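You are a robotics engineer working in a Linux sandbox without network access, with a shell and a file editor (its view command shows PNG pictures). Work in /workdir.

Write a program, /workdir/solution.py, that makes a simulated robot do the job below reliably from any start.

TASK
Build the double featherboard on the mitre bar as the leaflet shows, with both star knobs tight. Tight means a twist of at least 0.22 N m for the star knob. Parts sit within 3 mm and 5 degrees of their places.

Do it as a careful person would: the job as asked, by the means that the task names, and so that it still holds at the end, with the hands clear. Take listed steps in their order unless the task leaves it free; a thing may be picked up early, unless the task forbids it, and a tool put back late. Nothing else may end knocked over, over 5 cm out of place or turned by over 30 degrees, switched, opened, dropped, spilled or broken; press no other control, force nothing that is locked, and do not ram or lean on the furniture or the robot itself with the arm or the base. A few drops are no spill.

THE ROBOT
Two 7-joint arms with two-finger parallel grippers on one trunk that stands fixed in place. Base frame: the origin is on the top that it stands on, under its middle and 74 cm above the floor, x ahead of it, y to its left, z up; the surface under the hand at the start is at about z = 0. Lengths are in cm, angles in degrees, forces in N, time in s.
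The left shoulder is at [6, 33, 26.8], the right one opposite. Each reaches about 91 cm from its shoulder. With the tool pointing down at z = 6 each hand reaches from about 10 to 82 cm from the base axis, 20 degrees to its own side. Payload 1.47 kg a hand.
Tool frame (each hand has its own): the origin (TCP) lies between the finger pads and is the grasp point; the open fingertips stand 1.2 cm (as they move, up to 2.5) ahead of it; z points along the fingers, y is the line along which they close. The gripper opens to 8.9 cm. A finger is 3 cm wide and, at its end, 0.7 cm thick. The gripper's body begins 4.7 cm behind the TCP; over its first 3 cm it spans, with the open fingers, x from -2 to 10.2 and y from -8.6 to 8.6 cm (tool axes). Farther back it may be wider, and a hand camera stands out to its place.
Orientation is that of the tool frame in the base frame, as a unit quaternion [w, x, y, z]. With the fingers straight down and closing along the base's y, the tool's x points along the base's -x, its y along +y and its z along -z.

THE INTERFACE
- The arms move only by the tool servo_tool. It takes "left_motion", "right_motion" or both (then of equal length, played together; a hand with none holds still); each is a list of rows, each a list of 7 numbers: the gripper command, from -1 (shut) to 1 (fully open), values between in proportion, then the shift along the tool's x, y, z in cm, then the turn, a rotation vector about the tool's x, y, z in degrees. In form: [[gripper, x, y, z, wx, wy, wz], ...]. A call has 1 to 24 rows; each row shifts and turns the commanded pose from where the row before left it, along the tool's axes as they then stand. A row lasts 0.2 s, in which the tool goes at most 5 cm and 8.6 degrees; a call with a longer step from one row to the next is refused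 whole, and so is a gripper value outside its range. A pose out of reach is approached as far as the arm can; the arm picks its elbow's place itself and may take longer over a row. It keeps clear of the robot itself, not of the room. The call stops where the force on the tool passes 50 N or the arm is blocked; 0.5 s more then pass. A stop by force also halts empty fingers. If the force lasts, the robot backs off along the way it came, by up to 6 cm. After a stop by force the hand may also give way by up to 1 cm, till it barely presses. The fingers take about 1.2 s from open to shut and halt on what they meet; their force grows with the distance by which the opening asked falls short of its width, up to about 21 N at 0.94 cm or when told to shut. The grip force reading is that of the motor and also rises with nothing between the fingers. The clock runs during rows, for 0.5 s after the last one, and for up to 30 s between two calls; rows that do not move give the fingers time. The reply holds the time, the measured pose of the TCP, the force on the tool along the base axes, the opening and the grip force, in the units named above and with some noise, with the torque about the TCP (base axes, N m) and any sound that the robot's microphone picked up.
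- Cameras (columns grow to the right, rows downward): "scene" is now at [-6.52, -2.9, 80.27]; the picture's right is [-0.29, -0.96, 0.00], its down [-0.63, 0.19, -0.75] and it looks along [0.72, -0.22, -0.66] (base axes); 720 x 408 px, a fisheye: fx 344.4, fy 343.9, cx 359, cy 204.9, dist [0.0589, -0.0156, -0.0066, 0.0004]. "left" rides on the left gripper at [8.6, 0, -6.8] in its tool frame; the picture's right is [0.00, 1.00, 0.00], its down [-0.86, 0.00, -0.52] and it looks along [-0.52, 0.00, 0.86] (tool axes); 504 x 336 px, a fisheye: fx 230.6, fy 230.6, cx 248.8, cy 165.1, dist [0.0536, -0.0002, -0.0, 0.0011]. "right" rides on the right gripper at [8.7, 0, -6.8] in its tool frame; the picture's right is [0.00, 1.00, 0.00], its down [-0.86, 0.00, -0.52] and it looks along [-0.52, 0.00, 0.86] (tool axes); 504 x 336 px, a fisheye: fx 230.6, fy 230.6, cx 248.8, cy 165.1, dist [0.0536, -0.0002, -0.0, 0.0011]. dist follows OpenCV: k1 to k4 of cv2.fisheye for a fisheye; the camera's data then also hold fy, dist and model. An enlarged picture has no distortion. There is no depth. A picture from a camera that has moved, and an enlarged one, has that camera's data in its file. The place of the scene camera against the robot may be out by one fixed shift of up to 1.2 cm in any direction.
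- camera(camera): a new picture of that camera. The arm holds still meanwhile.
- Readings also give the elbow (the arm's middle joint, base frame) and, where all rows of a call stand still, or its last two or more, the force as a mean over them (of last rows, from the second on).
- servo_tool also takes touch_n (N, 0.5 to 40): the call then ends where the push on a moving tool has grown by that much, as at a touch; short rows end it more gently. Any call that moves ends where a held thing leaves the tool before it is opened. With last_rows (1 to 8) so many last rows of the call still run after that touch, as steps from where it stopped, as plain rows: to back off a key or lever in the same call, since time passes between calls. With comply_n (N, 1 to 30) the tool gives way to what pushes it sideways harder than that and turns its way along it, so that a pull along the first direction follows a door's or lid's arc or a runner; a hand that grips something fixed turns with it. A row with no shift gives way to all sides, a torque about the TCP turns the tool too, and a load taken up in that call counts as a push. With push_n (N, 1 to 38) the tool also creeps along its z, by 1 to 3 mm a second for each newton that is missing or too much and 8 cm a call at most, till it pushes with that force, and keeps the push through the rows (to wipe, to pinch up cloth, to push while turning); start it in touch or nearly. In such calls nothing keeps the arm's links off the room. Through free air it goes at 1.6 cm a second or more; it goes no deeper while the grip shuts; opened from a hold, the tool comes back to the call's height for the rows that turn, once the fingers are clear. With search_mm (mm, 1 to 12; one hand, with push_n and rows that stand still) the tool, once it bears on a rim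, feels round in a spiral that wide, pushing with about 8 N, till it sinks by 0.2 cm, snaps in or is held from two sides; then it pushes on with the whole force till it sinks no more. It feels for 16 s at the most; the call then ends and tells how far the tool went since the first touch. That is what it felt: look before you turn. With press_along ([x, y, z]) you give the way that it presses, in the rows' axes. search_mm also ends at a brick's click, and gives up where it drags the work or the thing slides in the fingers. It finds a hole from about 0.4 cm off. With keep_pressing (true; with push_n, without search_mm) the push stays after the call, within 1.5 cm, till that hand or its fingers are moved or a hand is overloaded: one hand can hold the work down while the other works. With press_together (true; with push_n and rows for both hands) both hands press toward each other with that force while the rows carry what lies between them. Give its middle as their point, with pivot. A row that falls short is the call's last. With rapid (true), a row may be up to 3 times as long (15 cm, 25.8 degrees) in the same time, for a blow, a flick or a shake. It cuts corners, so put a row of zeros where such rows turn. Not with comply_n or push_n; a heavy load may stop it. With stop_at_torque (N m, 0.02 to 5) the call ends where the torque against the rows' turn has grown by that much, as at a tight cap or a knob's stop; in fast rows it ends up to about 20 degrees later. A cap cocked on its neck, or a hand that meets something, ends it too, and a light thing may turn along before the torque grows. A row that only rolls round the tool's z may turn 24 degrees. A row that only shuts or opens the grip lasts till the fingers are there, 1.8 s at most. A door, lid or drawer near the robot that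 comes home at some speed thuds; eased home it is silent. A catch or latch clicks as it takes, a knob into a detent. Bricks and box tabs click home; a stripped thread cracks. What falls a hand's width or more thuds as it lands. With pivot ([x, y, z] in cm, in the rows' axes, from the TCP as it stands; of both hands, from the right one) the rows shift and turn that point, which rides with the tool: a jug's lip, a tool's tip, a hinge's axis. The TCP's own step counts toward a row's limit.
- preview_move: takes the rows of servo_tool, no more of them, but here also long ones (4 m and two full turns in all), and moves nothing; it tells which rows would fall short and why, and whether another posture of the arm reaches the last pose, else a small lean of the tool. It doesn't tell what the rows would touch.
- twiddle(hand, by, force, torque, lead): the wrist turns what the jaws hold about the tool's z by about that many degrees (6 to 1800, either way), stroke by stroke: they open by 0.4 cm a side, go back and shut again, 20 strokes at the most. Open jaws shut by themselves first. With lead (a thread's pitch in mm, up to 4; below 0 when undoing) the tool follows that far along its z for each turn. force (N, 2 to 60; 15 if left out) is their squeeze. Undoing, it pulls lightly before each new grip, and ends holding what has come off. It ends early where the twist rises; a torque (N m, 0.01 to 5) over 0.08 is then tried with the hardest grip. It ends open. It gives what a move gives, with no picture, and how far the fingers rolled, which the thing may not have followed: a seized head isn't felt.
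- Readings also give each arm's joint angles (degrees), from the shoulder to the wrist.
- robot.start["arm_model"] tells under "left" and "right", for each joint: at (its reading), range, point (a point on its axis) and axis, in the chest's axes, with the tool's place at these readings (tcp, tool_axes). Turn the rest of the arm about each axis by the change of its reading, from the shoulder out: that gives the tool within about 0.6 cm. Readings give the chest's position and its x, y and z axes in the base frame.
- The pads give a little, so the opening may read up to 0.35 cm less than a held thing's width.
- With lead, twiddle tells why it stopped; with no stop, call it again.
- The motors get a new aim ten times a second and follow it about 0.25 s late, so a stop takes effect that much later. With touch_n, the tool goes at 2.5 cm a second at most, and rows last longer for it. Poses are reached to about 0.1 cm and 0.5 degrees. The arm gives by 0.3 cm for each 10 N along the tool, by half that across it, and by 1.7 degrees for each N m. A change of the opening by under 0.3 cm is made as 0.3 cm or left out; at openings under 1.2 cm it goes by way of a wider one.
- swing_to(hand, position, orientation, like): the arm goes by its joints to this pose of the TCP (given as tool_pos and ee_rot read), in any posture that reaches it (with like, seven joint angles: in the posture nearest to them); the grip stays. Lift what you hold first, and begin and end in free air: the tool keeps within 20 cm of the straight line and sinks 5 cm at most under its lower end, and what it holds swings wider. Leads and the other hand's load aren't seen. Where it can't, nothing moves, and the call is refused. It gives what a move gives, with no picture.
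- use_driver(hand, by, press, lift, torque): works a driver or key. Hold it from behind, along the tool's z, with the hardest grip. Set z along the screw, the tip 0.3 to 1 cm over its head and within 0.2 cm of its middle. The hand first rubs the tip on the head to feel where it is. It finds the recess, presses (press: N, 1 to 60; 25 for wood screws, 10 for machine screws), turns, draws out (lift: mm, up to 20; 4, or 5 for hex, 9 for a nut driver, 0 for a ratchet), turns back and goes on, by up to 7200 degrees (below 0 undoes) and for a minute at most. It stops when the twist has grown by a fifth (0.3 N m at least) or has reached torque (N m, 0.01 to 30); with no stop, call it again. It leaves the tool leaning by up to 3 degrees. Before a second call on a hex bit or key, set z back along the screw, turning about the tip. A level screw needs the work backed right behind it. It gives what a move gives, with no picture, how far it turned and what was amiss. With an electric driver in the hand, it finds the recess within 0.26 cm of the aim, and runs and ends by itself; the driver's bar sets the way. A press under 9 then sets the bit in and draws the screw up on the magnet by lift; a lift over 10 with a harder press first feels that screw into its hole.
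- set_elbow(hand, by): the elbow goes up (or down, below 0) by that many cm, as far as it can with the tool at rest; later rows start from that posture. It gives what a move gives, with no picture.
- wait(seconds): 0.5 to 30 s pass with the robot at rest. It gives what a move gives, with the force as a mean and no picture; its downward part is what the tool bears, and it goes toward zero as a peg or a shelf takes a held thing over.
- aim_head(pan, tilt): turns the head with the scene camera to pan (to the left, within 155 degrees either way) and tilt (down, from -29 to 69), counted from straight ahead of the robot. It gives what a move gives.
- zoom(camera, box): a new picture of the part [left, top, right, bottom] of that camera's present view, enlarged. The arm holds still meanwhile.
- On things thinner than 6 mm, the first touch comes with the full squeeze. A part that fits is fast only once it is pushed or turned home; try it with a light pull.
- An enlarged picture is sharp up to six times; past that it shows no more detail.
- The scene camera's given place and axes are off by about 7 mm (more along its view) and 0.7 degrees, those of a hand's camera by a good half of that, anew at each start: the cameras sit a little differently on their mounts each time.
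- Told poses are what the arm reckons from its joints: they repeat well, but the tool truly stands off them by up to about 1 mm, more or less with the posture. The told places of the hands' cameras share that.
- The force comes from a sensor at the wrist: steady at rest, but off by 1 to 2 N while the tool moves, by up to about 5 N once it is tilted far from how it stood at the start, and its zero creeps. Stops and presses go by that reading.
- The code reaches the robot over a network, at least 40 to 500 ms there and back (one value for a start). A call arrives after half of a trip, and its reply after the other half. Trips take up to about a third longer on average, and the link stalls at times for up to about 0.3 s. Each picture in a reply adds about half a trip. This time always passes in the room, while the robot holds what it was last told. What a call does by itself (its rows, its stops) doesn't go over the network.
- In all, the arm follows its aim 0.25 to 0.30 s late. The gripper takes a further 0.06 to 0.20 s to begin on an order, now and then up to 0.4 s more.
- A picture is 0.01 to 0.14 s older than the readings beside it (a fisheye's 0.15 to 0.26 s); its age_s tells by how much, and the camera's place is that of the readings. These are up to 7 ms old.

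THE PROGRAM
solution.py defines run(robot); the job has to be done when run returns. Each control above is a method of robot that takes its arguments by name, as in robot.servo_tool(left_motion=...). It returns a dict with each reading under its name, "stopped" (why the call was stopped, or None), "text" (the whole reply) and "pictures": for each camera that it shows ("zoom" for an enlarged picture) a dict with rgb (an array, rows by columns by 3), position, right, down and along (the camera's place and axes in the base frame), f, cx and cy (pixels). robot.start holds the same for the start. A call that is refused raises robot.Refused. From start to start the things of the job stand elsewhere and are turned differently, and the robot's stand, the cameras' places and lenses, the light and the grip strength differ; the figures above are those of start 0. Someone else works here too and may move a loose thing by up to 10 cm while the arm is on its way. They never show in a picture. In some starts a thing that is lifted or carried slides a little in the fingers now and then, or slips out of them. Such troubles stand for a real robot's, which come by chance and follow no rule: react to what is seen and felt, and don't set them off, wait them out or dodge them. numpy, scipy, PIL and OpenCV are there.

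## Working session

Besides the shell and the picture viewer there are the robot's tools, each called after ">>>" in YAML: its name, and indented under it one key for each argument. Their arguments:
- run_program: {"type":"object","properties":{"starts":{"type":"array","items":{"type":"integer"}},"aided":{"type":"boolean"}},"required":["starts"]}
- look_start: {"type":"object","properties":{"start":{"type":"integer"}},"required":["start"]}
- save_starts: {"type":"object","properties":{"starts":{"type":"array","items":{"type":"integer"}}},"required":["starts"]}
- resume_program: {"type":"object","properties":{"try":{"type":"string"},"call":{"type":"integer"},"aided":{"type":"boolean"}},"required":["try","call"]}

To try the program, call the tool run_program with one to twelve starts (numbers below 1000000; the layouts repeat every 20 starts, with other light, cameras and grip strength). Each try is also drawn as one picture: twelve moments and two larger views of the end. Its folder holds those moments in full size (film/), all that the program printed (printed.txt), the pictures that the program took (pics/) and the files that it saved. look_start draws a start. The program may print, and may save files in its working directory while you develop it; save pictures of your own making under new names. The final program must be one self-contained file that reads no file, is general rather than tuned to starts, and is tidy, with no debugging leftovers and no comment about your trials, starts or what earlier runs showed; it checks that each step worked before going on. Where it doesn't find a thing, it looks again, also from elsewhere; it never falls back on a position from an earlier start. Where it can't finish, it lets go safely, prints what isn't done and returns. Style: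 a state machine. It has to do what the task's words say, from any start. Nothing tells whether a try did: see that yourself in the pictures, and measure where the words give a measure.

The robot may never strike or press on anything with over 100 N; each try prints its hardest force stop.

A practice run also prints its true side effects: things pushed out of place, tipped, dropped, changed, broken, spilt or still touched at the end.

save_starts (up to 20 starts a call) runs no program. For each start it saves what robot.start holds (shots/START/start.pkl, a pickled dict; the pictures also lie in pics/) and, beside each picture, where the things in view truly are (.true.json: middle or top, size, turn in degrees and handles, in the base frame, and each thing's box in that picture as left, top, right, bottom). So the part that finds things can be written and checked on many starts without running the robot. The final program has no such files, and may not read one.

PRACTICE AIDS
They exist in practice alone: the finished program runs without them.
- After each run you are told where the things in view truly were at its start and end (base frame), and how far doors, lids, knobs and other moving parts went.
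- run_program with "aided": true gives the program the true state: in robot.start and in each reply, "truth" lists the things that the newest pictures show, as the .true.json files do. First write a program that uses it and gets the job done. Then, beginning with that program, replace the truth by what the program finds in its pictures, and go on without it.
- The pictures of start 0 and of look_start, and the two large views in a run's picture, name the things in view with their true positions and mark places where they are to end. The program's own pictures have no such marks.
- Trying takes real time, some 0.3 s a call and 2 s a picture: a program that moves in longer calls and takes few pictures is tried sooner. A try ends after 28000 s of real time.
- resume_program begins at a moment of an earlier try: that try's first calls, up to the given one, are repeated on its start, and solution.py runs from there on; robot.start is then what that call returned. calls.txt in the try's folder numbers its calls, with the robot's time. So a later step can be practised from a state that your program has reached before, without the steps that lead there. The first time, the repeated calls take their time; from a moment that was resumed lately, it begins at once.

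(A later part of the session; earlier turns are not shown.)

```bash
cd /workdir && cat src/1_geometry.py src/2_shapes.py
```

```text
"""Builds the double featherboard on the mitre bar, in the order of the leaflet.

Parts are found by matching their outlines in the pictures and measured by fitting
their edges. A state machine fetches each part, lowers it over the studs, screws the
knobs tight and checks every step by sight and by feel. Lengths are in cm, angles in
degrees, forces in N; a pose is a 4 x 4 matrix in the base frame unless said otherwise.
"""
from dataclasses import dataclass, replace
from functools import cached_property

import cv2
import numpy as np
from scipy.optimize import least_squares
from scipy.spatial.transform import Rotation

UP = np.array([0.0, 0.0, 1.0])


# ---------------------------------------------------------------- poses

def pose(position=(0, 0, 0), turn=(0, 0, 0)):
    """The pose at a position, turned by a rotation vector."""
    matrix = np.eye(4)
    matrix[:3, :3] = Rotation.from_rotvec(np.array(turn, float), degrees=True).as_matrix()
    matrix[:3, 3] = position
    return matrix


def frame(axes, position):
    """The pose whose axes are the columns of a nearly orthonormal matrix."""
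    matrix = pose(position)
    matrix[:3, :3] = Rotation.from_matrix(axes).as_matrix()
    return matrix


def level(x, y, z, yaw=0.0):
    return pose((x, y, z), (0, 0, yaw))


def pointing_down(position, yaw):
    """A tool pose with the fingers down; at yaw 0 they close along the base's y."""
    return level(*position, yaw) @ pose(turn=(0, 180, 0))


def inverse(matrix):
    return np.linalg.inv(matrix)


def apply(matrix, points):
    return np.asarray(points, float) @ matrix[:3, :3].T + matrix[:3, 3]


def shifted(matrix, shift):
    return pose(shift) @ matrix


def at_height(matrix, z):
    return shifted(matrix, (0, 0, z - matrix[2, 3]))


def nudged(matrix, step):
    """The pose shifted by step[:3] and turned about its own origin by step[3:]."""
    result = pose(turn=step[3:]) @ matrix
    result[:3, 3] = matrix[:3, 3] + step[:3]
    return result


def turned_about(point, turn):
    return pose(point, turn) @ pose(np.negative(point))


def turn_of(matrix):
    return Rotation.from_matrix(matrix[:3, :3]).as_rotvec(degrees=True)


def yaw_of(matrix):
    return np.degrees(np.arctan2(-matrix[0, 1], matrix[1, 1]))


def tilt_of(matrix):
    return np.degrees(np.arccos(np.clip(matrix[2, 2], -1, 1)))


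def wrapped(angle, period=360.0):
    return (angle + period / 2) % period - period / 2


def unit(vectors):
    return vectors / np.maximum(np.linalg.norm(vectors, axis=-1, keepdims=True), 1e-9)


def apart(a, b):
    """The level distance between the origins of two poses."""
    return float(np.hypot(*(a[:2, 3] - b[:2, 3])))


# ---------------------------------------------------------------- the kit
# A part's origin is the middle of its underside, between its holes; y runs along the
# bar and x toward the combs' teeth.

BOARD_TOP = 2.0
BAR_THICKNESS = 0.93
STUD_TOP = 8.23
STUD_RADIUS = 0.4
STUDS = (-4.5, 4.5)


def segment(a, b, gap=0.2):
    """Points along a straight edge, each followed by the edge's direction."""
    a, b = np.array(a, float), np.array(b, float)
    count = max(1, round(np.linalg.norm(b - a) / gap))
    share = (np.arange(count)[:, None] + 0.5) / count
    return np.hstack([a + share * (b - a), np.tile(unit(b - a), (count, 1))])


def polygon(corners, z, gap=0.2):
    return np.vstack([segment((*a, z), (*b, z), gap)
                      for a, b in zip(corners, corners[1:] + corners[:1])])


def rectangle(half_x, half_y):
    return [(-half_x, -half_y), (half_x, -half_y), (half_x, half_y), (-half_x, half_y)]


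def circle(radius, z, y=0.0, count=32):
    angle = np.arange(count) * 2 * np.pi / count
    cos, sin, zero = np.cos(angle), np.sin(angle), np.zeros(count)
    return np.column_stack([radius * cos, y + radius * sin, zero + z, -sin, cos, zero])


def star_radius(angle):
    return 1.7 + 0.29 * np.cos(6 * angle)


def star(inset, z, count=96):
    """The rim of a knob's star; one of its lobes points along y."""
    angle = np.arange(count) * 2 * np.pi / count
    radius = star_radius(angle)
    points = np.column_stack([radius * np.sin(angle), radius * np.cos(angle), np.full(count, z)])
    along = unit(np.roll(points, -1, 0) - np.roll(points, 1, 0))
    return np.hstack([points - inset * np.cross(UP, along), along])


def cylinder_edges(y, radius, low, high, eye, foot=False):
    """The two flanks of an upright cylinder as seen from eye, and the near half of its foot."""
    offset = eye[:2] - (0.0, y)
    toward = np.arctan2(offset[1], offset[0])
    spread = np.arccos(min(1.0, radius / max(np.linalg.norm(offset), 1e-9)))
    edges = []
    for angle in (toward - spread, toward + spread):
        base = (radius * np.cos(angle), y + radius * np.sin(angle))
        edges.append(segment((*base, low), (*base, high), 0.12))
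    if foot:
        rim = circle(radius, low, y, 48)
        edges.append(rim[(rim[:, :2] - (0.0, y)) @ unit(offset) > radius * np.cos(spread)])
    return np.vstack(edges)


@dataclass(eq=False)
class Kind:
    """What one kind of part looks like and how it is held."""
    name: str
    height: float
    outline: list                # corners of the footprint
    top: np.ndarray              # edges that show from any side above
    face: np.ndarray             # points on the top face
    tint: tuple                  # weights on log red, green, blue: high on the part, low round it
    period: float                # turn after which it looks the same; 0 for a round part
    cylinders: tuple = ()        # y, radius, low, high and whether the foot shows
    width: float = 0.0           # between the fingers
    grip_x: float = 0.0          # middle of the grip
    grip_z: float = 0.0          # fingertips over the underside
    rests: tuple = (0.0,)        # heights over the board at which it is laid out
    stand: tuple = ()            # outlines of what it is laid out on
    tilts: tuple = (0,)          # tilts in which it may come to rest after a fall
    reversible: bool = False     # fits either way up

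    def edges(self, eye):
        return np.vstack([self.top] + [cylinder_edges(*c[:4], eye, *c[4:]) for c in self.cylinders])

    @cached_property
    def radius(self):
        return float(np.linalg.norm(self.outline, axis=1).max())

    @cached_property
    def hull(self):
        return np.vstack([polygon(self.outline, z, 0.4)[:, :3] for z in (0.0, self.height)])

    @cached_property
    def middle(self):
        return np.array([self.grip_x, 0.0, self.height / 2])

    @cached_property
    def surround(self):
        """Points a little outside of the footprint, at the height of the top face."""
        rim = polygon(self.outline, self.face[0, 2], 0.5)
        return rim[:, :3] + 0.9 * np.cross(rim[:, 3:], UP)

    def lowest(self, place):
        return float(apply(place, self.hull)[:, 2].min())


class Knob(Kind):
    """Its edges are rounded, so only its silhouette is crisp."""
    HUB_RADIUS, HUB_HEIGHT, FILLET = 1.0, 1.4, 0.3

    def outside(self, points):
        """About how far the points lie outside of the knob; below zero inside."""
        x, y, z = np.moveaxis(points, -1, 0)
        radius, angle = np.hypot(x, y), np.arctan2(x, y)
        side = (radius - star_radius(angle)) / np.hypot(1, np.sin(6 * angle))
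        side = np.maximum(side + self.FILLET, 0)
        top = np.maximum(z - self.height + self.FILLET, 0)
        return np.minimum(np.maximum(np.hypot(side, top) - self.FILLET, self.HUB_HEIGHT - z),
                          np.maximum(radius - self.HUB_RADIUS, np.maximum(-z, z - 2.0)))

    @cached_property
    def rims(self):
        fillet = [star(self.FILLET * (1 - np.cos(angle)), self.height - self.FILLET * (1 - np.sin(angle)))
                  for angle in np.radians((10, 35, 60, 85))]
        return np.vstack(fillet + [star(0, self.HUB_HEIGHT), circle(self.HUB_RADIUS, 0, count=48)])

    @cached_property
    def hull(self):
        return self.rims[::2, :3]

    def edges(self, eye):
        rim = star(0, 0, 384)
        facing = np.cross(rim[:, 3:], rim[:, :3] - eye)[:, 2] > 0
        flanks = [segment((x, y, self.HUB_HEIGHT), (x, y, self.height - self.FILLET), 0.15)
                  for x, y in rim[facing != np.roll(facing, 1), :2]]
        edges = np.vstack([self.rims, cylinder_edges(0, self.HUB_RADIUS, 0, self.HUB_HEIGHT, eye), *flanks])
        steps = 4.0 * np.linspace(-1, 1, 60) * np.abs(np.linspace(-1, 1, 60))
        rays = edges[:, None, :3] + steps[:, None] * unit(edges[:, :3] - eye)[:, None]
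        return edges[self.outside(rays).min(1) > -0.01]


def disc(radius):
    return [tuple(point) for point in circle(radius, 0.0, count=12)[:, :2]]


def strip(half_y, xs, z):
    return np.array([(x, y, z) for x in xs for y in np.linspace(-half_y, half_y, 24)
                     if abs(abs(y) - STUDS[1]) > 0.7])


def comb(name, tint):
    corners = [(-1.6, 8.0), (-1.6, -8.0)]
    for start in np.linspace(-8.0, 7.58, 21):
        corners += [(1.4, start), (4.0, start - 1.6), (4.0, start - 1.18), (1.4, start + 0.42)]
    teeth = polygon(corners, 1.6, 0.6)
    body = polygon([(1.4, 8.0), (-1.6, 8.0), (-1.6, -8.0), (1.4, -8.0)], 1.6, 0.12)
    top = [teeth[teeth[:, 0] > 1.39], body[body[:, 0] < 1.39]]
    top += [circle(0.465, 1.6, y, 48) for y in STUDS]
    outline = [(-1.6, -8.0), (1.4, -8.0), (4.0, -9.6), (4.0, 6.4), (1.4, 8.0), (-1.6, 8.0)]
    return Kind(name, 1.6, outline, np.vstack(top), strip(7.5, (-1.0, 0.0, 0.9), 1.6), tint, 360,
                width=5.6, grip_x=1.2, grip_z=0.15)


BAR = Kind("mitre bar", STUD_TOP, rectangle(1.5, 10.5),
           np.vstack([polygon(rectangle(1.47, 10.47), BAR_THICKNESS - 0.04, 0.25)]
                     + [circle(0.3, STUD_TOP, y) for y in STUDS]),
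           strip(10.0, (-1.0, 1.0), BAR_THICKNESS), (-2.5, 0.0, 2.5), 180,
           cylinders=tuple((y, STUD_RADIUS, 1.4, STUD_TOP - 0.2) for y in STUDS))
WALNUT = comb("walnut comb", (-0.3, -1.0, -0.3))
MAPLE = comb("maple comb", (0.0, 1.0, 1.5))
STRAP = Kind("clamp strap", 0.8, rectangle(1.2, 6.5),
             np.vstack([polygon(rectangle(1.19, 6.49), 0.8, 0.15)]
                       + [circle(0.465, 0.8, y, 40) for y in STUDS]),
             strip(6.0, (-0.7, 0.0, 0.7), 0.8), (-1.0, 0.0, 1.0), 180, width=2.4, grip_z=-0.3,
             rests=(0.8, 0.0), reversible=True,
             stand=tuple(polygon([(x, y + side) for x, y in rectangle(2.2, 0.4)], 0.0)
                         for side in (-2.6, 2.6)))
SPACER = Kind("spacer", 2.2, disc(1.3),
              np.vstack([circle(1.25, 2.2, count=64), circle(0.455, 2.2, count=40)]),
              circle(0.85, 2.2)[:, :3], (-0.7, -0.5, 0.0), 0, ((0.0, 1.3, 0.05, 2.1, True),),
              width=2.6, grip_z=0.3, stand=(circle(0.35, 1.5),), tilts=(0, 90), reversible=True)
WASHER = Kind("thick washer", 0.3, disc(1.2),
              np.vstack([circle(1.15, 0.3, count=64), circle(0.445, 0.3, count=40)]),
              circle(0.8, 0.3)[:, :3], (-2.6, 0.4, 3.4), 0, ((0.0, 1.2, 0.03, 0.25, True),),
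              width=2.4, grip_z=-0.4, rests=(1.2, 0.0), stand=(circle(0.7, 0.0),), tilts=(0, 25),
              reversible=True)
KNOB = Knob("star knob", 2.78, disc(2.0), star(0.03, 2.62),
            np.vstack([circle(r, 2.78, count=16)[:, :3] for r in (0.5, 1.1)]), (2.0, -2.0, 0.0), 60,
            width=3.53, grip_z=0.7, tilts=(0, 61.5, 90, 180))


def stud_tips(covered, studs):
    """What shows of the studs over a stack of that height."""
    low = min(covered + 0.15, STUD_TOP - 0.5)
    return replace(BAR, top=np.vstack([circle(0.3, STUD_TOP, y, 48) for y in studs]),
                   cylinders=tuple((y, STUD_RADIUS - 0.01, low, STUD_TOP - 0.2) for y in studs))


@dataclass
class Step:
    """One part of the leaflet: seat is its underside over the bar's, y its place along the bar."""
    kind: Kind
    seat: float
    y: float


def leaflet_steps():
    steps, seat = [], BAR_THICKNESS
    for kind, places in ((WALNUT, (0.0,)), (SPACER, STUDS), (MAPLE, (0.0,)), (STRAP, (0.0,)),
                         (WASHER, STUDS), (KNOB, STUDS)):
        steps += [Step(kind, seat, y) for y in places]
        seat += kind.height
    return steps
```

```bash
cd /workdir && cat src/3_vision.py
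```

```text
# ---------------------------------------------------------------- seeing

def sample(image, uv):
    """The image at the pixel positions uv, of shape (rows, columns, 2); zero outside."""
    return cv2.remap(image, uv.astype(np.float32), None, cv2.INTER_LINEAR)


def edge_field(image, blur, floor):
    """Per pixel, the edge's doubled angle as a vector whose length nears 1 on a clear edge."""
    smooth = cv2.GaussianBlur(image, (0, 0), blur)
    gx = cv2.Sobel(smooth, cv2.CV_32F, 1, 0, scale=0.125)
    gy = cv2.Sobel(smooth, cv2.CV_32F, 0, 1, scale=0.125)
    energy = (gx * gx + gy * gy).sum(2)
    noise = max(floor ** 2, 4.0 * float(np.percentile(energy[::3, ::3], 35)))
    return np.dstack([(gx * gx - gy * gy).sum(2), (2 * gx * gy).sum(2)]) / (energy + noise)[..., None]


def doubled(directions):
    """The doubled angle of the normals of plane directions, as in edge_field."""
    x, y = np.moveaxis(unit(directions), -1, 0)
    return np.stack([y * y - x * x, -2 * x * y], -1)


class View:
    """A picture and the camera that took it; mount corrects the camera's told pose."""

    def __init__(self, picture, mount=np.eye(4)):
        self.picture = picture
        self.told = frame(np.array([picture[k] for k in ("right", "down", "along")]).T,
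                          picture["position"])
        self.pose = self.told @ mount

    @cached_property
    def image(self):
        return np.log(self.picture["rgb"].astype(np.float32) + 15.0)

    @cached_property
    def smooth(self):
        return cv2.GaussianBlur(self.image, (0, 0), 0.9)

    @cached_property
    def field(self):
        return edge_field(self.image, 1.3, 0.008)

    def pixels(self, local):
        """Where points, given in the camera's axes, show in the picture."""
        p = self.picture
        if "dist" in p:
            radius = np.maximum(np.hypot(local[..., 0], local[..., 1]), 1e-9)
            angle = np.minimum(np.arctan2(radius, local[..., 2]), 1.5)
            scale = angle * np.polyval([*p["dist"][::-1], 1.0], angle ** 2) / radius
        else:
            scale = 1.0 / np.maximum(local[..., 2], 1e-3)
        return local[..., :2] * scale[..., None] * (p["f"], p.get("fy", p["f"])) + (p["cx"], p["cy"])

    def project(self, points):
        return self.pixels(apply(inverse(self.pose), points))

    def inside(self, uv, margin=3.0):
        size = np.array(self.picture["rgb"].shape[1::-1])
        return np.all((uv >= margin) & (uv <= size - 1 - margin), axis=-1)

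    def scale(self, points):
        """Pixels per cm at these points."""
        return self.picture["f"] / np.linalg.norm(points - self.pose[:3, 3], axis=-1)

    def edges(self, kind, place):
        """A part's edges from here: points of the part, their pixels and their directions."""
        edges = kind.edges(apply(inverse(place), self.pose[:3, 3]))
        uv = self.project(apply(place, edges[:, :3]))
        along = self.project(apply(place, edges[:, :3] + 0.01 * edges[:, 3:])) - uv
        return edges[:, :3], uv, unit(along)


def outline_match(view, kind, place):
    """How well the picture's edges run along those of a part at this place, up to 1."""
    _, uv, along = view.edges(kind, place)
    seen = max(view.inside(uv).sum(), 0.7 * len(uv))
    return float((sample(view.field, uv[None])[0] * doubled(along)).sum() / seen)


def tint_match(view, kind, place):
    """How far a part's face stands out from its surround in its own colour, about 1 if clearly."""
    tints = []
    for points in (kind.face, kind.surround):
        uv = view.project(apply(place, points))
        uv = uv[view.inside(uv)]
        if len(uv) < 5:
            return 0.0
        tints.append(np.median(sample(view.smooth, uv[None])[0] @ kind.tint))
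    return float(tints[0] - tints[1])


def nearest_edges(view, kind, place, reach):
    """Pairs the part's edges with the picture's within reach: points, pixels, normals, weights."""
    points, uv, along = view.edges(kind, place)
    scale = view.scale(apply(place, points))
    normal = along[:, ::-1] * (1, -1)
    span = max(2.5, reach * float(scale.mean()))
    offsets = np.arange(-np.ceil(span) - 1, np.ceil(span) + 1.25, 0.5)
    line = uv[:, None] + offsets[:, None] * normal[:, None]
    profile = sum(sample(view.smooth, line + side * along[:, None]) for side in (-1.5, 0.0, 1.5))
    slope = np.linalg.norm(profile[:, 2:] - profile[:, :-2], axis=2) / 3
    before, middle, after = slope[:, :-2], slope[:, 1:-1], slope[:, 2:]
    offsets = offsets[2:-2]
    merit = np.sqrt(middle) * np.exp(-1.5 * (offsets / span) ** 2)
    merit *= (middle >= before) & (middle > after)
    best = np.arange(len(uv)), merit.argmax(1)
    bend = np.minimum(before[best] - 2 * middle[best] + after[best], -1e-9)
    found = offsets[best[1]] + 0.25 * np.clip((before[best] - after[best]) / bend, -1, 1)
    uv = uv + found[:, None] * normal
    weight = np.clip((sample(view.field, uv[None])[0] * doubled(along)).sum(1), 0, 1) ** 2
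    keep = view.inside(uv, span + 2) & (merit[best] > 0) & (weight > 0.05)
    return points[keep], uv[keep], (normal / scale[:, None])[keep], weight[keep]


def fit(views, kind, start, spread, reaches=(0.3, 0.15, 0.08, 0.05), mount_spread=(0,) * 6):
    """Fits a part's pose to the edges in the views.

    spread tells how far the pose may differ from start in each of its six ways (see
    nudged), mount_spread the same for the camera on its mount. Returns both corrections
    applied: the pose, and the mount's change.
    """
    spreads = np.array([*spread, *mount_spread], float)
    free = spreads > 0

    def poses(values):
        step = np.zeros(12)
        step[free] = values * spreads[free]
        return nudged(start, step[:6]), pose(step[6:9], step[9:])

    def misses(values, pairs):
        place, change = poses(values)
        return np.concatenate([
            ((view.pixels(apply(inverse(camera @ change) @ place, points)) - uv) * normal).sum(1)
            for view, camera, (points, uv, normal, _) in zip(views, cameras, pairs)])

    cameras = [view.pose for view in views]
    values = np.zeros(free.sum())
    for reach in reaches:
        for _ in range(2):
            pairs = [nearest_edges(view, kind, poses(values)[0], reach) for view in views]
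            weight = np.concatenate([pair[3] * 60 / max(len(pair[3]), 60) for pair in pairs])
            for _ in range(3):
                miss = misses(values, pairs)
                slopes = np.column_stack([(misses(values + 1e-3 * way, pairs) - miss) / 1e-3
                                          for way in np.eye(len(values))])
                trust = weight / (1 + (3 * miss / reach) ** 2) ** 2 / (0.4 * reach) ** 2
                values = values - np.linalg.solve(
                    (slopes.T * trust) @ slopes + np.eye(len(values)),
                    (slopes.T * trust) @ miss + values)
            for view, camera in zip(views, cameras):
                view.pose = camera @ poses(values)[1]
    return poses(values)


def spot(view, kind, z, box, least=0.4):
    """Likely poses of a part that lies level at height z within box (x0, y0, x1, y1)."""
    cell = 0.1 if kind.radius < 3 else 0.14
    half = int((kind.radius + 1.2) / cell)
    xs = np.arange(box[0] - half * cell, box[2] + (half + 1) * cell, cell)
    ys = np.arange(box[1] - half * cell, box[3] + (half + 1) * cell, cell)
    top = kind.face[0, 2]
    plane = np.stack([*np.meshgrid(xs, ys), np.full((len(ys), len(xs)), z + top)], -1)
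    uv = view.project(plane)
    seen = cv2.erode(view.inside(uv).astype(np.uint8), np.ones((7, 7), np.uint8)) > 0
    if seen.sum() < 100:
        return []
    shrink = float(np.median(view.scale(plane[seen]))) * cell
    flat = sample(cv2.GaussianBlur(view.image, (0, 0), max(0.3, 0.4 * shrink)), uv)
    flat[~seen] = flat[seen].mean(0)
    edges = edge_field(flat, 1.0, 0.02) * seen[..., None]
    tint = flat @ np.array(kind.tint, np.float32)
    rim = kind.top[np.abs(kind.top[:, 2] - top) < 0.2]

    def stamp(points, values, turn):
        patch = np.zeros((2 * half + 1, 2 * half + 1, np.shape(values)[-1]), np.float32)
        column, row = (np.round(apply(turn, points)[:, :2] / cell).astype(int) + half).T
        np.add.at(patch, (row, column), np.asarray(values) / len(points))
        return patch

    best = np.full((len(ys) - 2 * half, len(xs) - 2 * half), -9.0, np.float32)
    best_yaw = np.zeros_like(best)
    for yaw in np.arange(0, max(kind.period, 1), min(10.0, 20.0 / kind.radius)):
        turn = level(0, 0, 0, yaw)
        lines = stamp(rim[:, :3], doubled(apply(turn, rim[:, 3:])[:, :2]), turn)
        contrast = stamp(kind.face, [1.0], turn) - stamp(kind.surround, [1.0], turn)
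        score = cv2.matchTemplate(edges, lines, cv2.TM_CCORR)
        score += 0.5 * np.clip(cv2.matchTemplate(tint, contrast, cv2.TM_CCORR), -0.6, 0.6)
        better = score > best
        best[better], best_yaw[better] = score[better], yaw
    places = []
    while len(places) < 4 and best.max() > least:
        row, column = np.unravel_index(best.argmax(), best.shape)
        places.append(level(xs[column + half], ys[row + half], z, best_yaw[row, column]))
        cv2.circle(best, (int(column), int(row)), int(1.2 / cell), -9.0, -1)
    return places


def box_round(place, margin):
    x, y = place[:2, 3]
    return x - margin, y - margin, x + margin, y + margin


def box_corners(box):
    return np.array([(x, y, BOARD_TOP + 1.0) for x in box[::2] for y in box[1::2]])


@dataclass(eq=False)
class Sighting:
    kind: Kind
    place: np.ndarray
    match: float
    tint: float = 0.0

    @property
    def middle(self):
        return apply(self.place, self.kind.middle)

    @property
    def merit(self):
        return self.match + 0.5 * min(self.tint, 1.0)


def seem_apart(view, one, other):
    """How far apart two parts show in a view, in cm."""
    middles = np.array([one.middle, other.middle])
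    return float(np.linalg.norm(np.diff(view.project(middles), axis=0)) / view.scale(middles).mean())


def sightings(view, kind, box, heights, slack=0.1):
    """The parts of a kind that lie in box at one of the heights, the best first.

    slack is how far their height may seem to be off in this view.
    """
    found = []
    for z in heights:
        for place in spot(view, kind, z, box):
            tint = tint_match(view, kind, place)
            if tint > 0.15:
                spread = (0.5, 0.5, slack, 0, 0, 3.0 if kind.period else 0)
                place = fit([view], kind, place, spread, (0.3, 0.15, 0.08))[0]
                found.append(Sighting(kind, place, outline_match(view, kind, place), tint))
    return distinct(view, [one for one in found if one.match > 0.55])


def strays(view, kind, box, floors):
    """Like sightings, but for parts that may lie on one of the floors in any of their tilts."""
    found = []
    eye = view.pose[:3, 3]
    for lead in spot(view, kind, BOARD_TOP, box, least=0.3):
        tint = tint_match(view, kind, lead)
        if tint < 0.3:
            continue
        ray = apply(lead, kind.middle + kind.height / 2 * UP) - eye
        scale = float(view.scale(eye + ray))
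        field = edge_field(view.image, max(1.3, 0.07 * scale), 0.005)
        steps = np.arange(-1.2, 1.21, 0.1)
        shifts = np.stack(np.meshgrid(steps, steps), -1).reshape(-1, 2) * scale
        guesses = []
        for turn in resting_turns(kind, lead):
            for floor in floors:
                z = floor + apply(turn, kind.middle)[2] - kind.lowest(turn)
                middle = eye + ray * (z - eye[2]) / ray[2]
                place = shifted(turn, middle - apply(turn, kind.middle))
                _, uv, along = view.edges(kind, place)
                some = slice(None, None, max(1, len(uv) // 100))
                score = (sample(field, uv[some] + shifts[:, None]) * doubled(along[some])).sum(2).mean(1)
                across = view.pose[:3, :2] @ shifts[score.argmax()] / view.scale(middle)
                guesses.append((score.max(), shifted(place, across - ray * across[2] / ray[2])))
        for _, place in sorted(guesses, key=lambda guess: -guess[0])[:6]:
            place = fit([view], kind, place, (0.5, 0.5, 0.3, 6, 6, 6), (0.3, 0.15, 0.08))[0]
            found.append(Sighting(kind, place, outline_match(view, kind, place), tint))
    return distinct(view, [one for one in found if one.match > 0.55])


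def resting_turns(kind, lead):
    """The ways in which a fallen part may be turned; a long one about as lead shows it."""
    if kind.radius > 3:
        return [level(0, 0, 0, yaw_of(lead)) @ pose(turn=(pitch, roll, 0))
                for pitch in (-24, -16, -8, 0, 8, 16, 24) for roll in (-30, -15, 0, 15, 30)]
    return [level(0, 0, 0, yaw) @ pose(turn=(0, tilt, 0)) for tilt in kind.tilts
            for yaw in np.arange(0, 360 if tilt % 180 else max(kind.period, 1), 15)]


def distinct(view, found):
    """The best of each group of sightings that show the same thing."""
    best = []
    for one in sorted(found, key=lambda one: -one.merit):
        if all(seem_apart(view, one, other) > min(one.kind.radius, other.kind.radius, 4.0)
               for other in best):
            best.append(one)
    return best


def zoom_box(lens, camera, points):
    """The part of a camera's wide view that holds the points; lens is any such view."""
    uv = lens.pixels(apply(inverse(camera), points))
    size = np.array(lens.picture["rgb"].shape[1::-1])
    low = np.clip(uv.min(0), 0, size - 30)
    high = np.clip(uv.max(0), low + 30, size)
    return [int(value) for value in (*low, *high)]


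def mount_from(views, bars):
    """The camera mount's correction and the bar's pose that agree best with single-view fits."""
    def poses(values):
        return pose(values[:3], values[3:6]), level(*values[6:8], BOARD_TOP, values[8])

    def misses(values):
        mount, bar = poses(values)
        return np.concatenate([0.05 * values[:6]] + [
            (apply(inverse(view.told @ mount) @ bar, BAR.hull[::8])
             - apply(inverse(view.pose) @ seen, BAR.hull[::8])).ravel()
            for view, seen in zip(views, bars)])

    start = [0] * 6 + [*bars[0][:2, 3], yaw_of(bars[0])]
    return poses(least_squares(misses, start, loss="soft_l1", f_scale=0.05).x)


def held_place(view, kind, tool, grip):
    """Where a part sits in the fingers, though it may have slid or swung from grip."""
    expected = tool @ grip
    points = view.edges(kind, expected)[0]
    edges = kind.edges(apply(inverse(expected), view.pose[:3, 3]))[::max(1, len(points) // 150)]
    field = edge_field(view.image, max(1.3, 0.03 * float(view.scale(expected[:3, 3]))), 0.005)
    slides = np.array([(x, 0.0, z) for x in np.arange(-1.5, 1.51, 0.05)
                       for z in np.arange(-0.6, 1.51, 0.1)])
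    slides = slides[np.argsort(np.linalg.norm(slides, axis=1))]
    to_camera = inverse(view.pose) @ tool
    starts = [expected]
    for swing in (0, -2, 2, -4, 4, -7, 7, -10, 10, -14, 14, -20, 20, -28, 28):
        swung = turned_about(apply(grip, kind.middle), (0, swing, 0)) @ grip
        local = apply(to_camera, apply(swung, edges[:, :3])[None] + slides[:, None])
        uv = view.pixels(local)
        along = view.pixels(local + 0.01 * edges[:, 3:] @ (to_camera @ swung)[:3, :3].T) - uv
        score = (sample(field, uv) * doubled(along)).sum(2).mean(1)
        starts.append((score.max(), tool @ shifted(swung, slides[score.argmax()])))
    starts[1:] = [start for _, start in sorted(starts[1:], key=lambda pair: -pair[0])[:3]]
    spread = (0.1, 0.1, 0.1, 1.0, 1.0, 1.0 if kind.period else 0)
    places = [fit([view], kind, start, spread, (0.12, 0.07, 0.04))[0] for start in starts]
    matches = [outline_match(view, kind, place) for place in places]
    best = 0 if matches[0] > max(matches) - 0.04 else int(np.argmax(matches))
    return Sighting(kind, places[best], matches[best])
```

```bash
cd /workdir && cat src/4_arm.py && cat dev/tail.py dev/build.sh dev/util.py
```

```text
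# ---------------------------------------------------------------- the arms

TRAVEL_Z = 20.0
FULL_OPENING = 8.88
ELBOW_LIMIT = 26.0
JOINT_MARGINS = np.array([8, 8, 8, 5, 8, 8, 8])


class Setback(Exception):
    """A step did not work out; the state machine looks again and retries."""


def fingertips(opening):
    """How far the fingertips stand ahead of the TCP."""
    return float(np.interp(opening, (0, 2.4, 3.6, 4.4, 5.6, 7.1, 8.9),
                           (2.38, 2.47, 2.40, 2.33, 2.12, 1.80, 1.18)))


def finger_corners(tool, opening):
    return apply(tool, [(x, y * (opening / 2 + 0.7), fingertips(opening))
                        for x in (-1.5, 1.5) for y in (-1, 1)])


def hand_clearance(tool, opening, obstacles):
    """The least distance between the gripper and the points in obstacles."""
    tip, half = fingertips(opening), opening / 2
    boxes = (((-1.5, half, tip - 1.6), (1.5, half + 0.8, tip)),
             ((-1.5, half, tip - 4.0), (1.5, half + 1.8, tip - 1.6)),
             ((-1.5, half, -4.7), (1.5, half + 4.2, tip - 4.0)),
             ((-2.5, 0.0, -12.0), (2.5, 8.6, -4.7)),
             ((-5.5, 0.0, -30.0), (5.5, 6.0, -10.0)),
             ((6.5, 0.0, -12.0), (10.4, 2.0, -4.7)))
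    points = apply(inverse(tool), obstacles)
    points[:, 1] = np.abs(points[:, 1])
    gaps = [np.maximum(low - points, points - high) for low, high in boxes]
    return min(float((np.linalg.norm(np.maximum(gap, 0), axis=1) + np.minimum(gap.max(1), 0)).min())
               for gap in gaps)


class Arm:
    """One arm with its gripper and camera. aim follows the pose that it was last sent to."""

    def __init__(self, robot, side):
        self.robot, self.side = robot, side
        self.outward = 1.0 if side == "left" else -1.0
        self.reading = robot.start
        self.model = robot.start["arm_model"][side]
        self.chest = frame(np.array(robot.start["chest axes"]).T, robot.start["chest position"])
        self.lens = View(robot.start["pictures"][side])
        self.camera = inverse(self.tool) @ self.lens.told
        self.mount = np.eye(4)
        self.aim = self.tool
        self.command = 1.0
        self.still = False
        self.bar = None

    def value(self, name):
        return np.array(self.reading[f"{self.side}_{name}"], float)

    @property
    def tool(self):
        w, x, y, z = self.value("ee_rot")
        return frame(Rotation.from_quat([x, y, z, w]).as_matrix(), self.value("tool_pos"))

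    @property
    def opening(self):
        return float(self.value("gripper_width"))

    def holds(self, kind):
        return self.command < -0.9 and -0.4 < self.opening - kind.width < (0.6 if kind is KNOB else 0.2)

    def call(self, control, **arguments):
        self.still = False
        self.reading = getattr(self.robot, control)(**arguments)
        return self.reading["stopped"]

    def servo(self, rows, **options):
        rows = [[self.command, *map(float, row)] for row in rows]
        return self.call("servo_tool", **{f"{self.side}_motion": rows}, **options)

    def rest(self, rows=2):
        self.servo(np.zeros((rows, 6)))
        self.still = True

    def jaws(self, opening):
        command = float(np.clip(2 * opening / FULL_OPENING - 1, -1, 1))
        if command != self.command or abs(self.opening - opening) > 0.4:
            self.command = command
            self.rest(1)

    def move(self, target, speed=15.0, **options):
        """Goes to target in a straight line; returns why it stopped short, if it did."""
        start = self.aim
        shift, turn = target[:3, 3] - start[:3, 3], turn_of(inverse(start) @ target)
        count = int(np.ceil(max(np.linalg.norm(shift) / (0.2 * speed), np.linalg.norm(turn) / 8, 1)))
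        rows = [np.r_[shift @ (start @ pose(turn=turn * i / count))[:3, :3], turn] / count
                for i in range(count)]
        for first in range(0, count, 24):
            stopped = self.servo(rows[first:first + 24], **options)
            if stopped:
                share = (self.tool[:3, 3] - start[:3, 3]) @ shift / max(shift @ shift, 1e-6)
                self.aim = shifted(start, share * shift) @ pose(turn=np.clip(share, 0, 1) * turn)
                self.follow_tool(0.0)
                return stopped
        self.aim = target
        self.follow_tool(0.0 if options else 0.25)
        return None

    def follow_tool(self, gain):
        """Keeps aim true: it follows the readings slowly, and at once if they are far off."""
        step = np.r_[self.tool[:3, 3] - self.aim[:3, 3], turn_of(self.tool @ inverse(self.aim))]
        lost = np.linalg.norm(step[:3]) > 0.6 or np.linalg.norm(step[3:]) > 2.0
        self.aim = nudged(self.aim, step * (1.0 if lost else gain))

    def go(self, target, speed=15.0):
        """A move through free air."""
        stopped = self.move(target, speed)
        if stopped or np.linalg.norm(self.tool[:3, 3] - target[:3, 3]) > 0.6:
            raise Setback(f"the {self.side} arm fell short: {stopped or 'out of reach'}")

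    def turns_to(self, yaw):
        """Poses that turn the tool about the vertical to yaw, the way round that the wrist allows."""
        change = wrapped(yaw - yaw_of(self.aim))
        if abs(self.value("joint angles")[6] + self.outward * change) > 165:
            change -= 360 * np.sign(change)
        return [nudged(self.aim, (0, 0, 0, 0, 0, part))
                for part in np.linspace(0, change, 2 + int(abs(change) / 170))[1:]]

    def rise(self, z, speed=12.0):
        if self.aim[2, 3] < z - 0.1:
            self.move(at_height(self.aim, z), speed)

    def chain(self, angles):
        """The tool's pose and the elbow's position at these joint angles."""
        model, links = self.model, [self.chest]
        for point, axis, change in zip(model["point"], model["axis"], angles - np.array(model["at"])):
            links.append(links[-1] @ turned_about(point, np.multiply(axis, change)))
        return (links[7] @ frame(np.array(model["tool_axes"]).T, model["tcp"]),
                apply(links[3], model["point"][3]))

    def posture(self, target):
        """Joint angles for target with the elbow up and inboard, or None if out of reach."""
        def misses(angles):
            tool, elbow = self.chain(angles)
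            return np.r_[tool[:3, 3] - target[:3, 3], turn_of(inverse(tool) @ target),
                         0.1 * max(0.0, self.outward * elbow[1] - ELBOW_LIMIT),
                         0.002 * angles[2] + 0.1 * max(0.0, angles[2] - 45)]

        reach = target[:3, 3] - apply(self.chest, self.model["point"][0])
        bearing = -self.outward * np.degrees(np.arctan2(reach[1], reach[0]))
        roll = wrapped(bearing + self.outward * yaw_of(target) + 180)
        limits = np.array(self.model["range"]) + JOINT_MARGINS[:, None] * (1, -1)
        start = np.clip([bearing, 0, 10, 130, 0, 55, roll], limits[:, 0] + 1, limits[:, 1] - 1)
        result = least_squares(misses, start, bounds=limits.T, ftol=1e-4, max_nfev=40)
        return result.x if np.abs(result.fun[:6]).max() < 0.2 and result.x[3] > 45 else None

    def reaches(self, target):
        return all(self.posture(at) is not None for at in (target, at_height(target, TRAVEL_Z)))

    def travel(self, target):
        """Takes the empty hand up, over and down to target, with the elbow kept inboard."""
        if np.linalg.norm(target - self.aim) < 0.5:
            return
        self.rise(TRAVEL_Z)
        over = at_height(target, max(TRAVEL_Z, target[2, 3]))
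        angles = self.posture(over)
        if angles is None:
            raise Setback(f"the {self.side} arm does not reach there")
        x, y, z, w = Rotation.from_matrix(over[:3, :3]).as_quat()
        try:
            stopped = self.call("swing_to", hand=self.side, position=over[:3, 3].tolist(),
                                orientation=[w, x, y, z], like=angles.tolist())
        except self.robot.Refused as refusal:
            raise Setback(f"the {self.side} arm cannot swing there: {refusal}") from None
        self.aim = self.tool if stopped else over
        self.follow_tool(0.25)
        if stopped or target[2, 3] < over[2, 3]:
            self.go(target)

    def look(self, points, margin=0.5):
        """An enlarged picture of the points and what lies within margin of them."""
        if not self.still:
            self.rest()
        around = np.vstack([np.eye(3), -np.eye(3)]) * margin
        points = (np.asarray(points)[:, None] + around).reshape(-1, 3)
        box = zoom_box(self.lens, self.tool @ self.camera @ self.mount, points)
        return View(self.robot.zoom(camera=self.side, box=box)["pictures"]["zoom"], self.mount)

    def tool_in(self, view):
        """The tool's pose when it took that view; the camera's data tell it finely."""
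        return view.told @ inverse(self.camera)


class Head:
    """The scene camera."""

    def __init__(self, robot):
        self.robot = robot
        self.mount = np.eye(4)
        self.lens = None

    def turn(self, pan, tilt):
        self.robot.aim_head(pan=pan, tilt=tilt)
        self.lens = View(self.robot.camera(camera="scene")["pictures"]["scene"])

    def look(self, box):
        frame_box = zoom_box(self.lens, self.lens.told @ self.mount, box_corners(box))
        return View(self.robot.zoom(camera="scene", box=frame_box)["pictures"]["zoom"], self.mount)




def _fmt(x):
    if isinstance(x,np.ndarray) and x.shape==(4,4):
        r=turn_of(x) if x[2,2]>0 else turn_of(pose(turn=(0,180,0))@x)
        return '<%.2f %.2f %.2f|%.1f %.1f %.1f>'%(*x[:3,3],*r)
    if isinstance(x,(float,np.floating)): return '%.2f'%x
    if isinstance(x,(list,tuple,np.ndarray)): return '['+' '.join(_fmt(v) for v in x)+']'
    return str(x).replace('\n',' | ')
import pickle as _pk, io as _io
_LOG=open('log.txt','w'); _STATE=[]
def _note(self,*things):
    print('  #%d'%_N[0],*[_fmt(t) for t in things],file=_LOG,flush=True)
    _STATE.append((_N[0],things,{a.side:(a.mount,a.camera,a.bar) for a in self.arms},self.arm and self.arm.side))
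    _pk.dump(_STATE,open('state.pkl','wb'))
Job.note=_note
_N=[0]; _print=print
def print(*a,**k):
    if 'file' not in k: _print('#%d'%_N[0],*a,file=_LOG,flush=True)
    if 'file' in k or not str(a[0]).endswith('fitted'): _print(*[str(x)[:150] if 'file' not in k else x for x in a],**k)
class _Spy:
    def __init__(s,r): s._r=r; s.start=r.start; s.Refused=r.Refused; s.elbow=0; s.f=open('trace.txt','w')
    def __getattr__(s,n):
        def f(**k):
            r=getattr(s._r,n)(**k); _N[0]+=1
            if 'left_elbow' in r:
                h=k.get('hand') or ('left' if 'left_motion' in k else 'right')
                s.elbow=max(s.elbow,r['left_elbow'][1]) if _N[0]>8 else 0
                _print(_N[0],n,h,r['t'],r[h+'_tool_pos'],'F',r[h+'_ft_force'],'T',r[h+'_wrist_torque'],'w',r[h+'_gripper_width'],'e',r[h+'_elbow'][1],'j4',r[h+'_joint angles'][3],'j7',r[h+'_joint angles'][6],'g',r[h+'_finger_force'],(r['stopped'] or '')[:60],[l[:200] for l in r['text'].split('\n') if not l.startswith(('t:','left_','right_','chest','head pan','stopped')) and 'joints allow' not in l] or '',file=s.f,flush=True)
            else: _print(_N[0],n,k,file=s.f,flush=True)
            if 'truth' in r and n=='zoom': _print('   truth',[(t['name'],t['centre'],t['yaw'],t['tilt']) for t in r['truth'] if 'board' not in t['name']],file=s.f,flush=True)
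            return r
        return f
def run(robot):
    s=_Spy(robot); Job(s).run(); print('max left elbow y',s.elbow)
#!/bin/bash
cd /workdir; cat src/[0-9]_*.py > solution.py; cp solution.py dev/sol.py
[ -n "$1" ] && cat "$1" >> solution.py
python3 -m py_compile solution.py
import json,glob,sys,numpy as np,cv2
from PIL import Image
sys.path.insert(0,'/workdir/dev')
from sol import *
np.set_printoptions(precision=3,suppress=True,linewidth=160)
def load(f):
    f=f[:-4] if f.endswith('.png') else f
    d=json.load(open(f+'.json')); d['rgb']=np.array(Image.open(f+'.png').convert('RGB')); return d
def draw(view,items,sc=1.0,crop=False,gain=1.0):
    im=cv2.resize(np.clip(view.picture['rgb']*gain,0,255).astype(np.uint8),None,fx=sc,fy=sc,interpolation=cv2.INTER_CUBIC)
    for kind,place in items:
        _,uv,_=view.edges(kind,place)
        for u in (uv+.5)*sc-.5:
            if 0<=u[0]<im.shape[1]-1 and 0<=u[1]<im.shape[0]-1: cv2.circle(im,(int(u[0]*16),int(u[1]*16)),10,(0,255,0),-1,cv2.LINE_AA,4)
    return im
def sheet(ims,cols,out='/workdir/pics/a.png'):
    h=max(i.shape[0] for i in ims); w=max(i.shape[1] for i in ims); W=np.zeros((h*((len(ims)+cols-1)//cols),w*cols,3),np.uint8)
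    for k,i in enumerate(ims): W[(k//cols)*h:(k//cols)*h+i.shape[0],(k%cols)*w:(k%cols)*w+i.shape[1]]=i
    Image.fromarray(W).save(out)
def P(p): return np.r_[p[:3,3],turn_of(p)]
import pickle,re
class Run:
    def __init__(s,name):
        s.R=glob.glob('/workdir/runs/'+name+'*')[0]+'/'
        calls=[int(l.split()[0]) for l in open(s.R+'trace.txt') if re.match(r'\d+ zoom',l)]
        files=sorted(glob.glob(s.R+'pics/*_zoom.png'),key=lambda f:int(f.split('/')[-1].split('_')[0]))
        s.file=dict(zip(calls,files[-len(calls):])); s.S=pickle.load(open(s.R+'state.pkl','rb'))
        s.side={int(l.split()[0]):re.search(r"'camera': '(\w+)'",l).group(1) for l in open(s.R+'trace.txt') if re.match(r'\d+ zoom',l)}
    def arm(s,n):
        side=s.side[n]; c=[a[side] for m,_,a,_ in s.S if a[side][2] is not None and m<=n] or [a[side] for m,_,a,_ in s.S if a[side][2] is not None]
        return c[-1]
    def view(s,n): return View(load(s.file[n]),s.arm(n)[0] if s.side[n]!='scene' else np.eye(4))
    def tool(s,n): return s.view(n).told@inverse(s.arm(n)[1])
    def notes(s,key): return [(n,th) for n,th,_,_ in s.S if th[0]==key]
```

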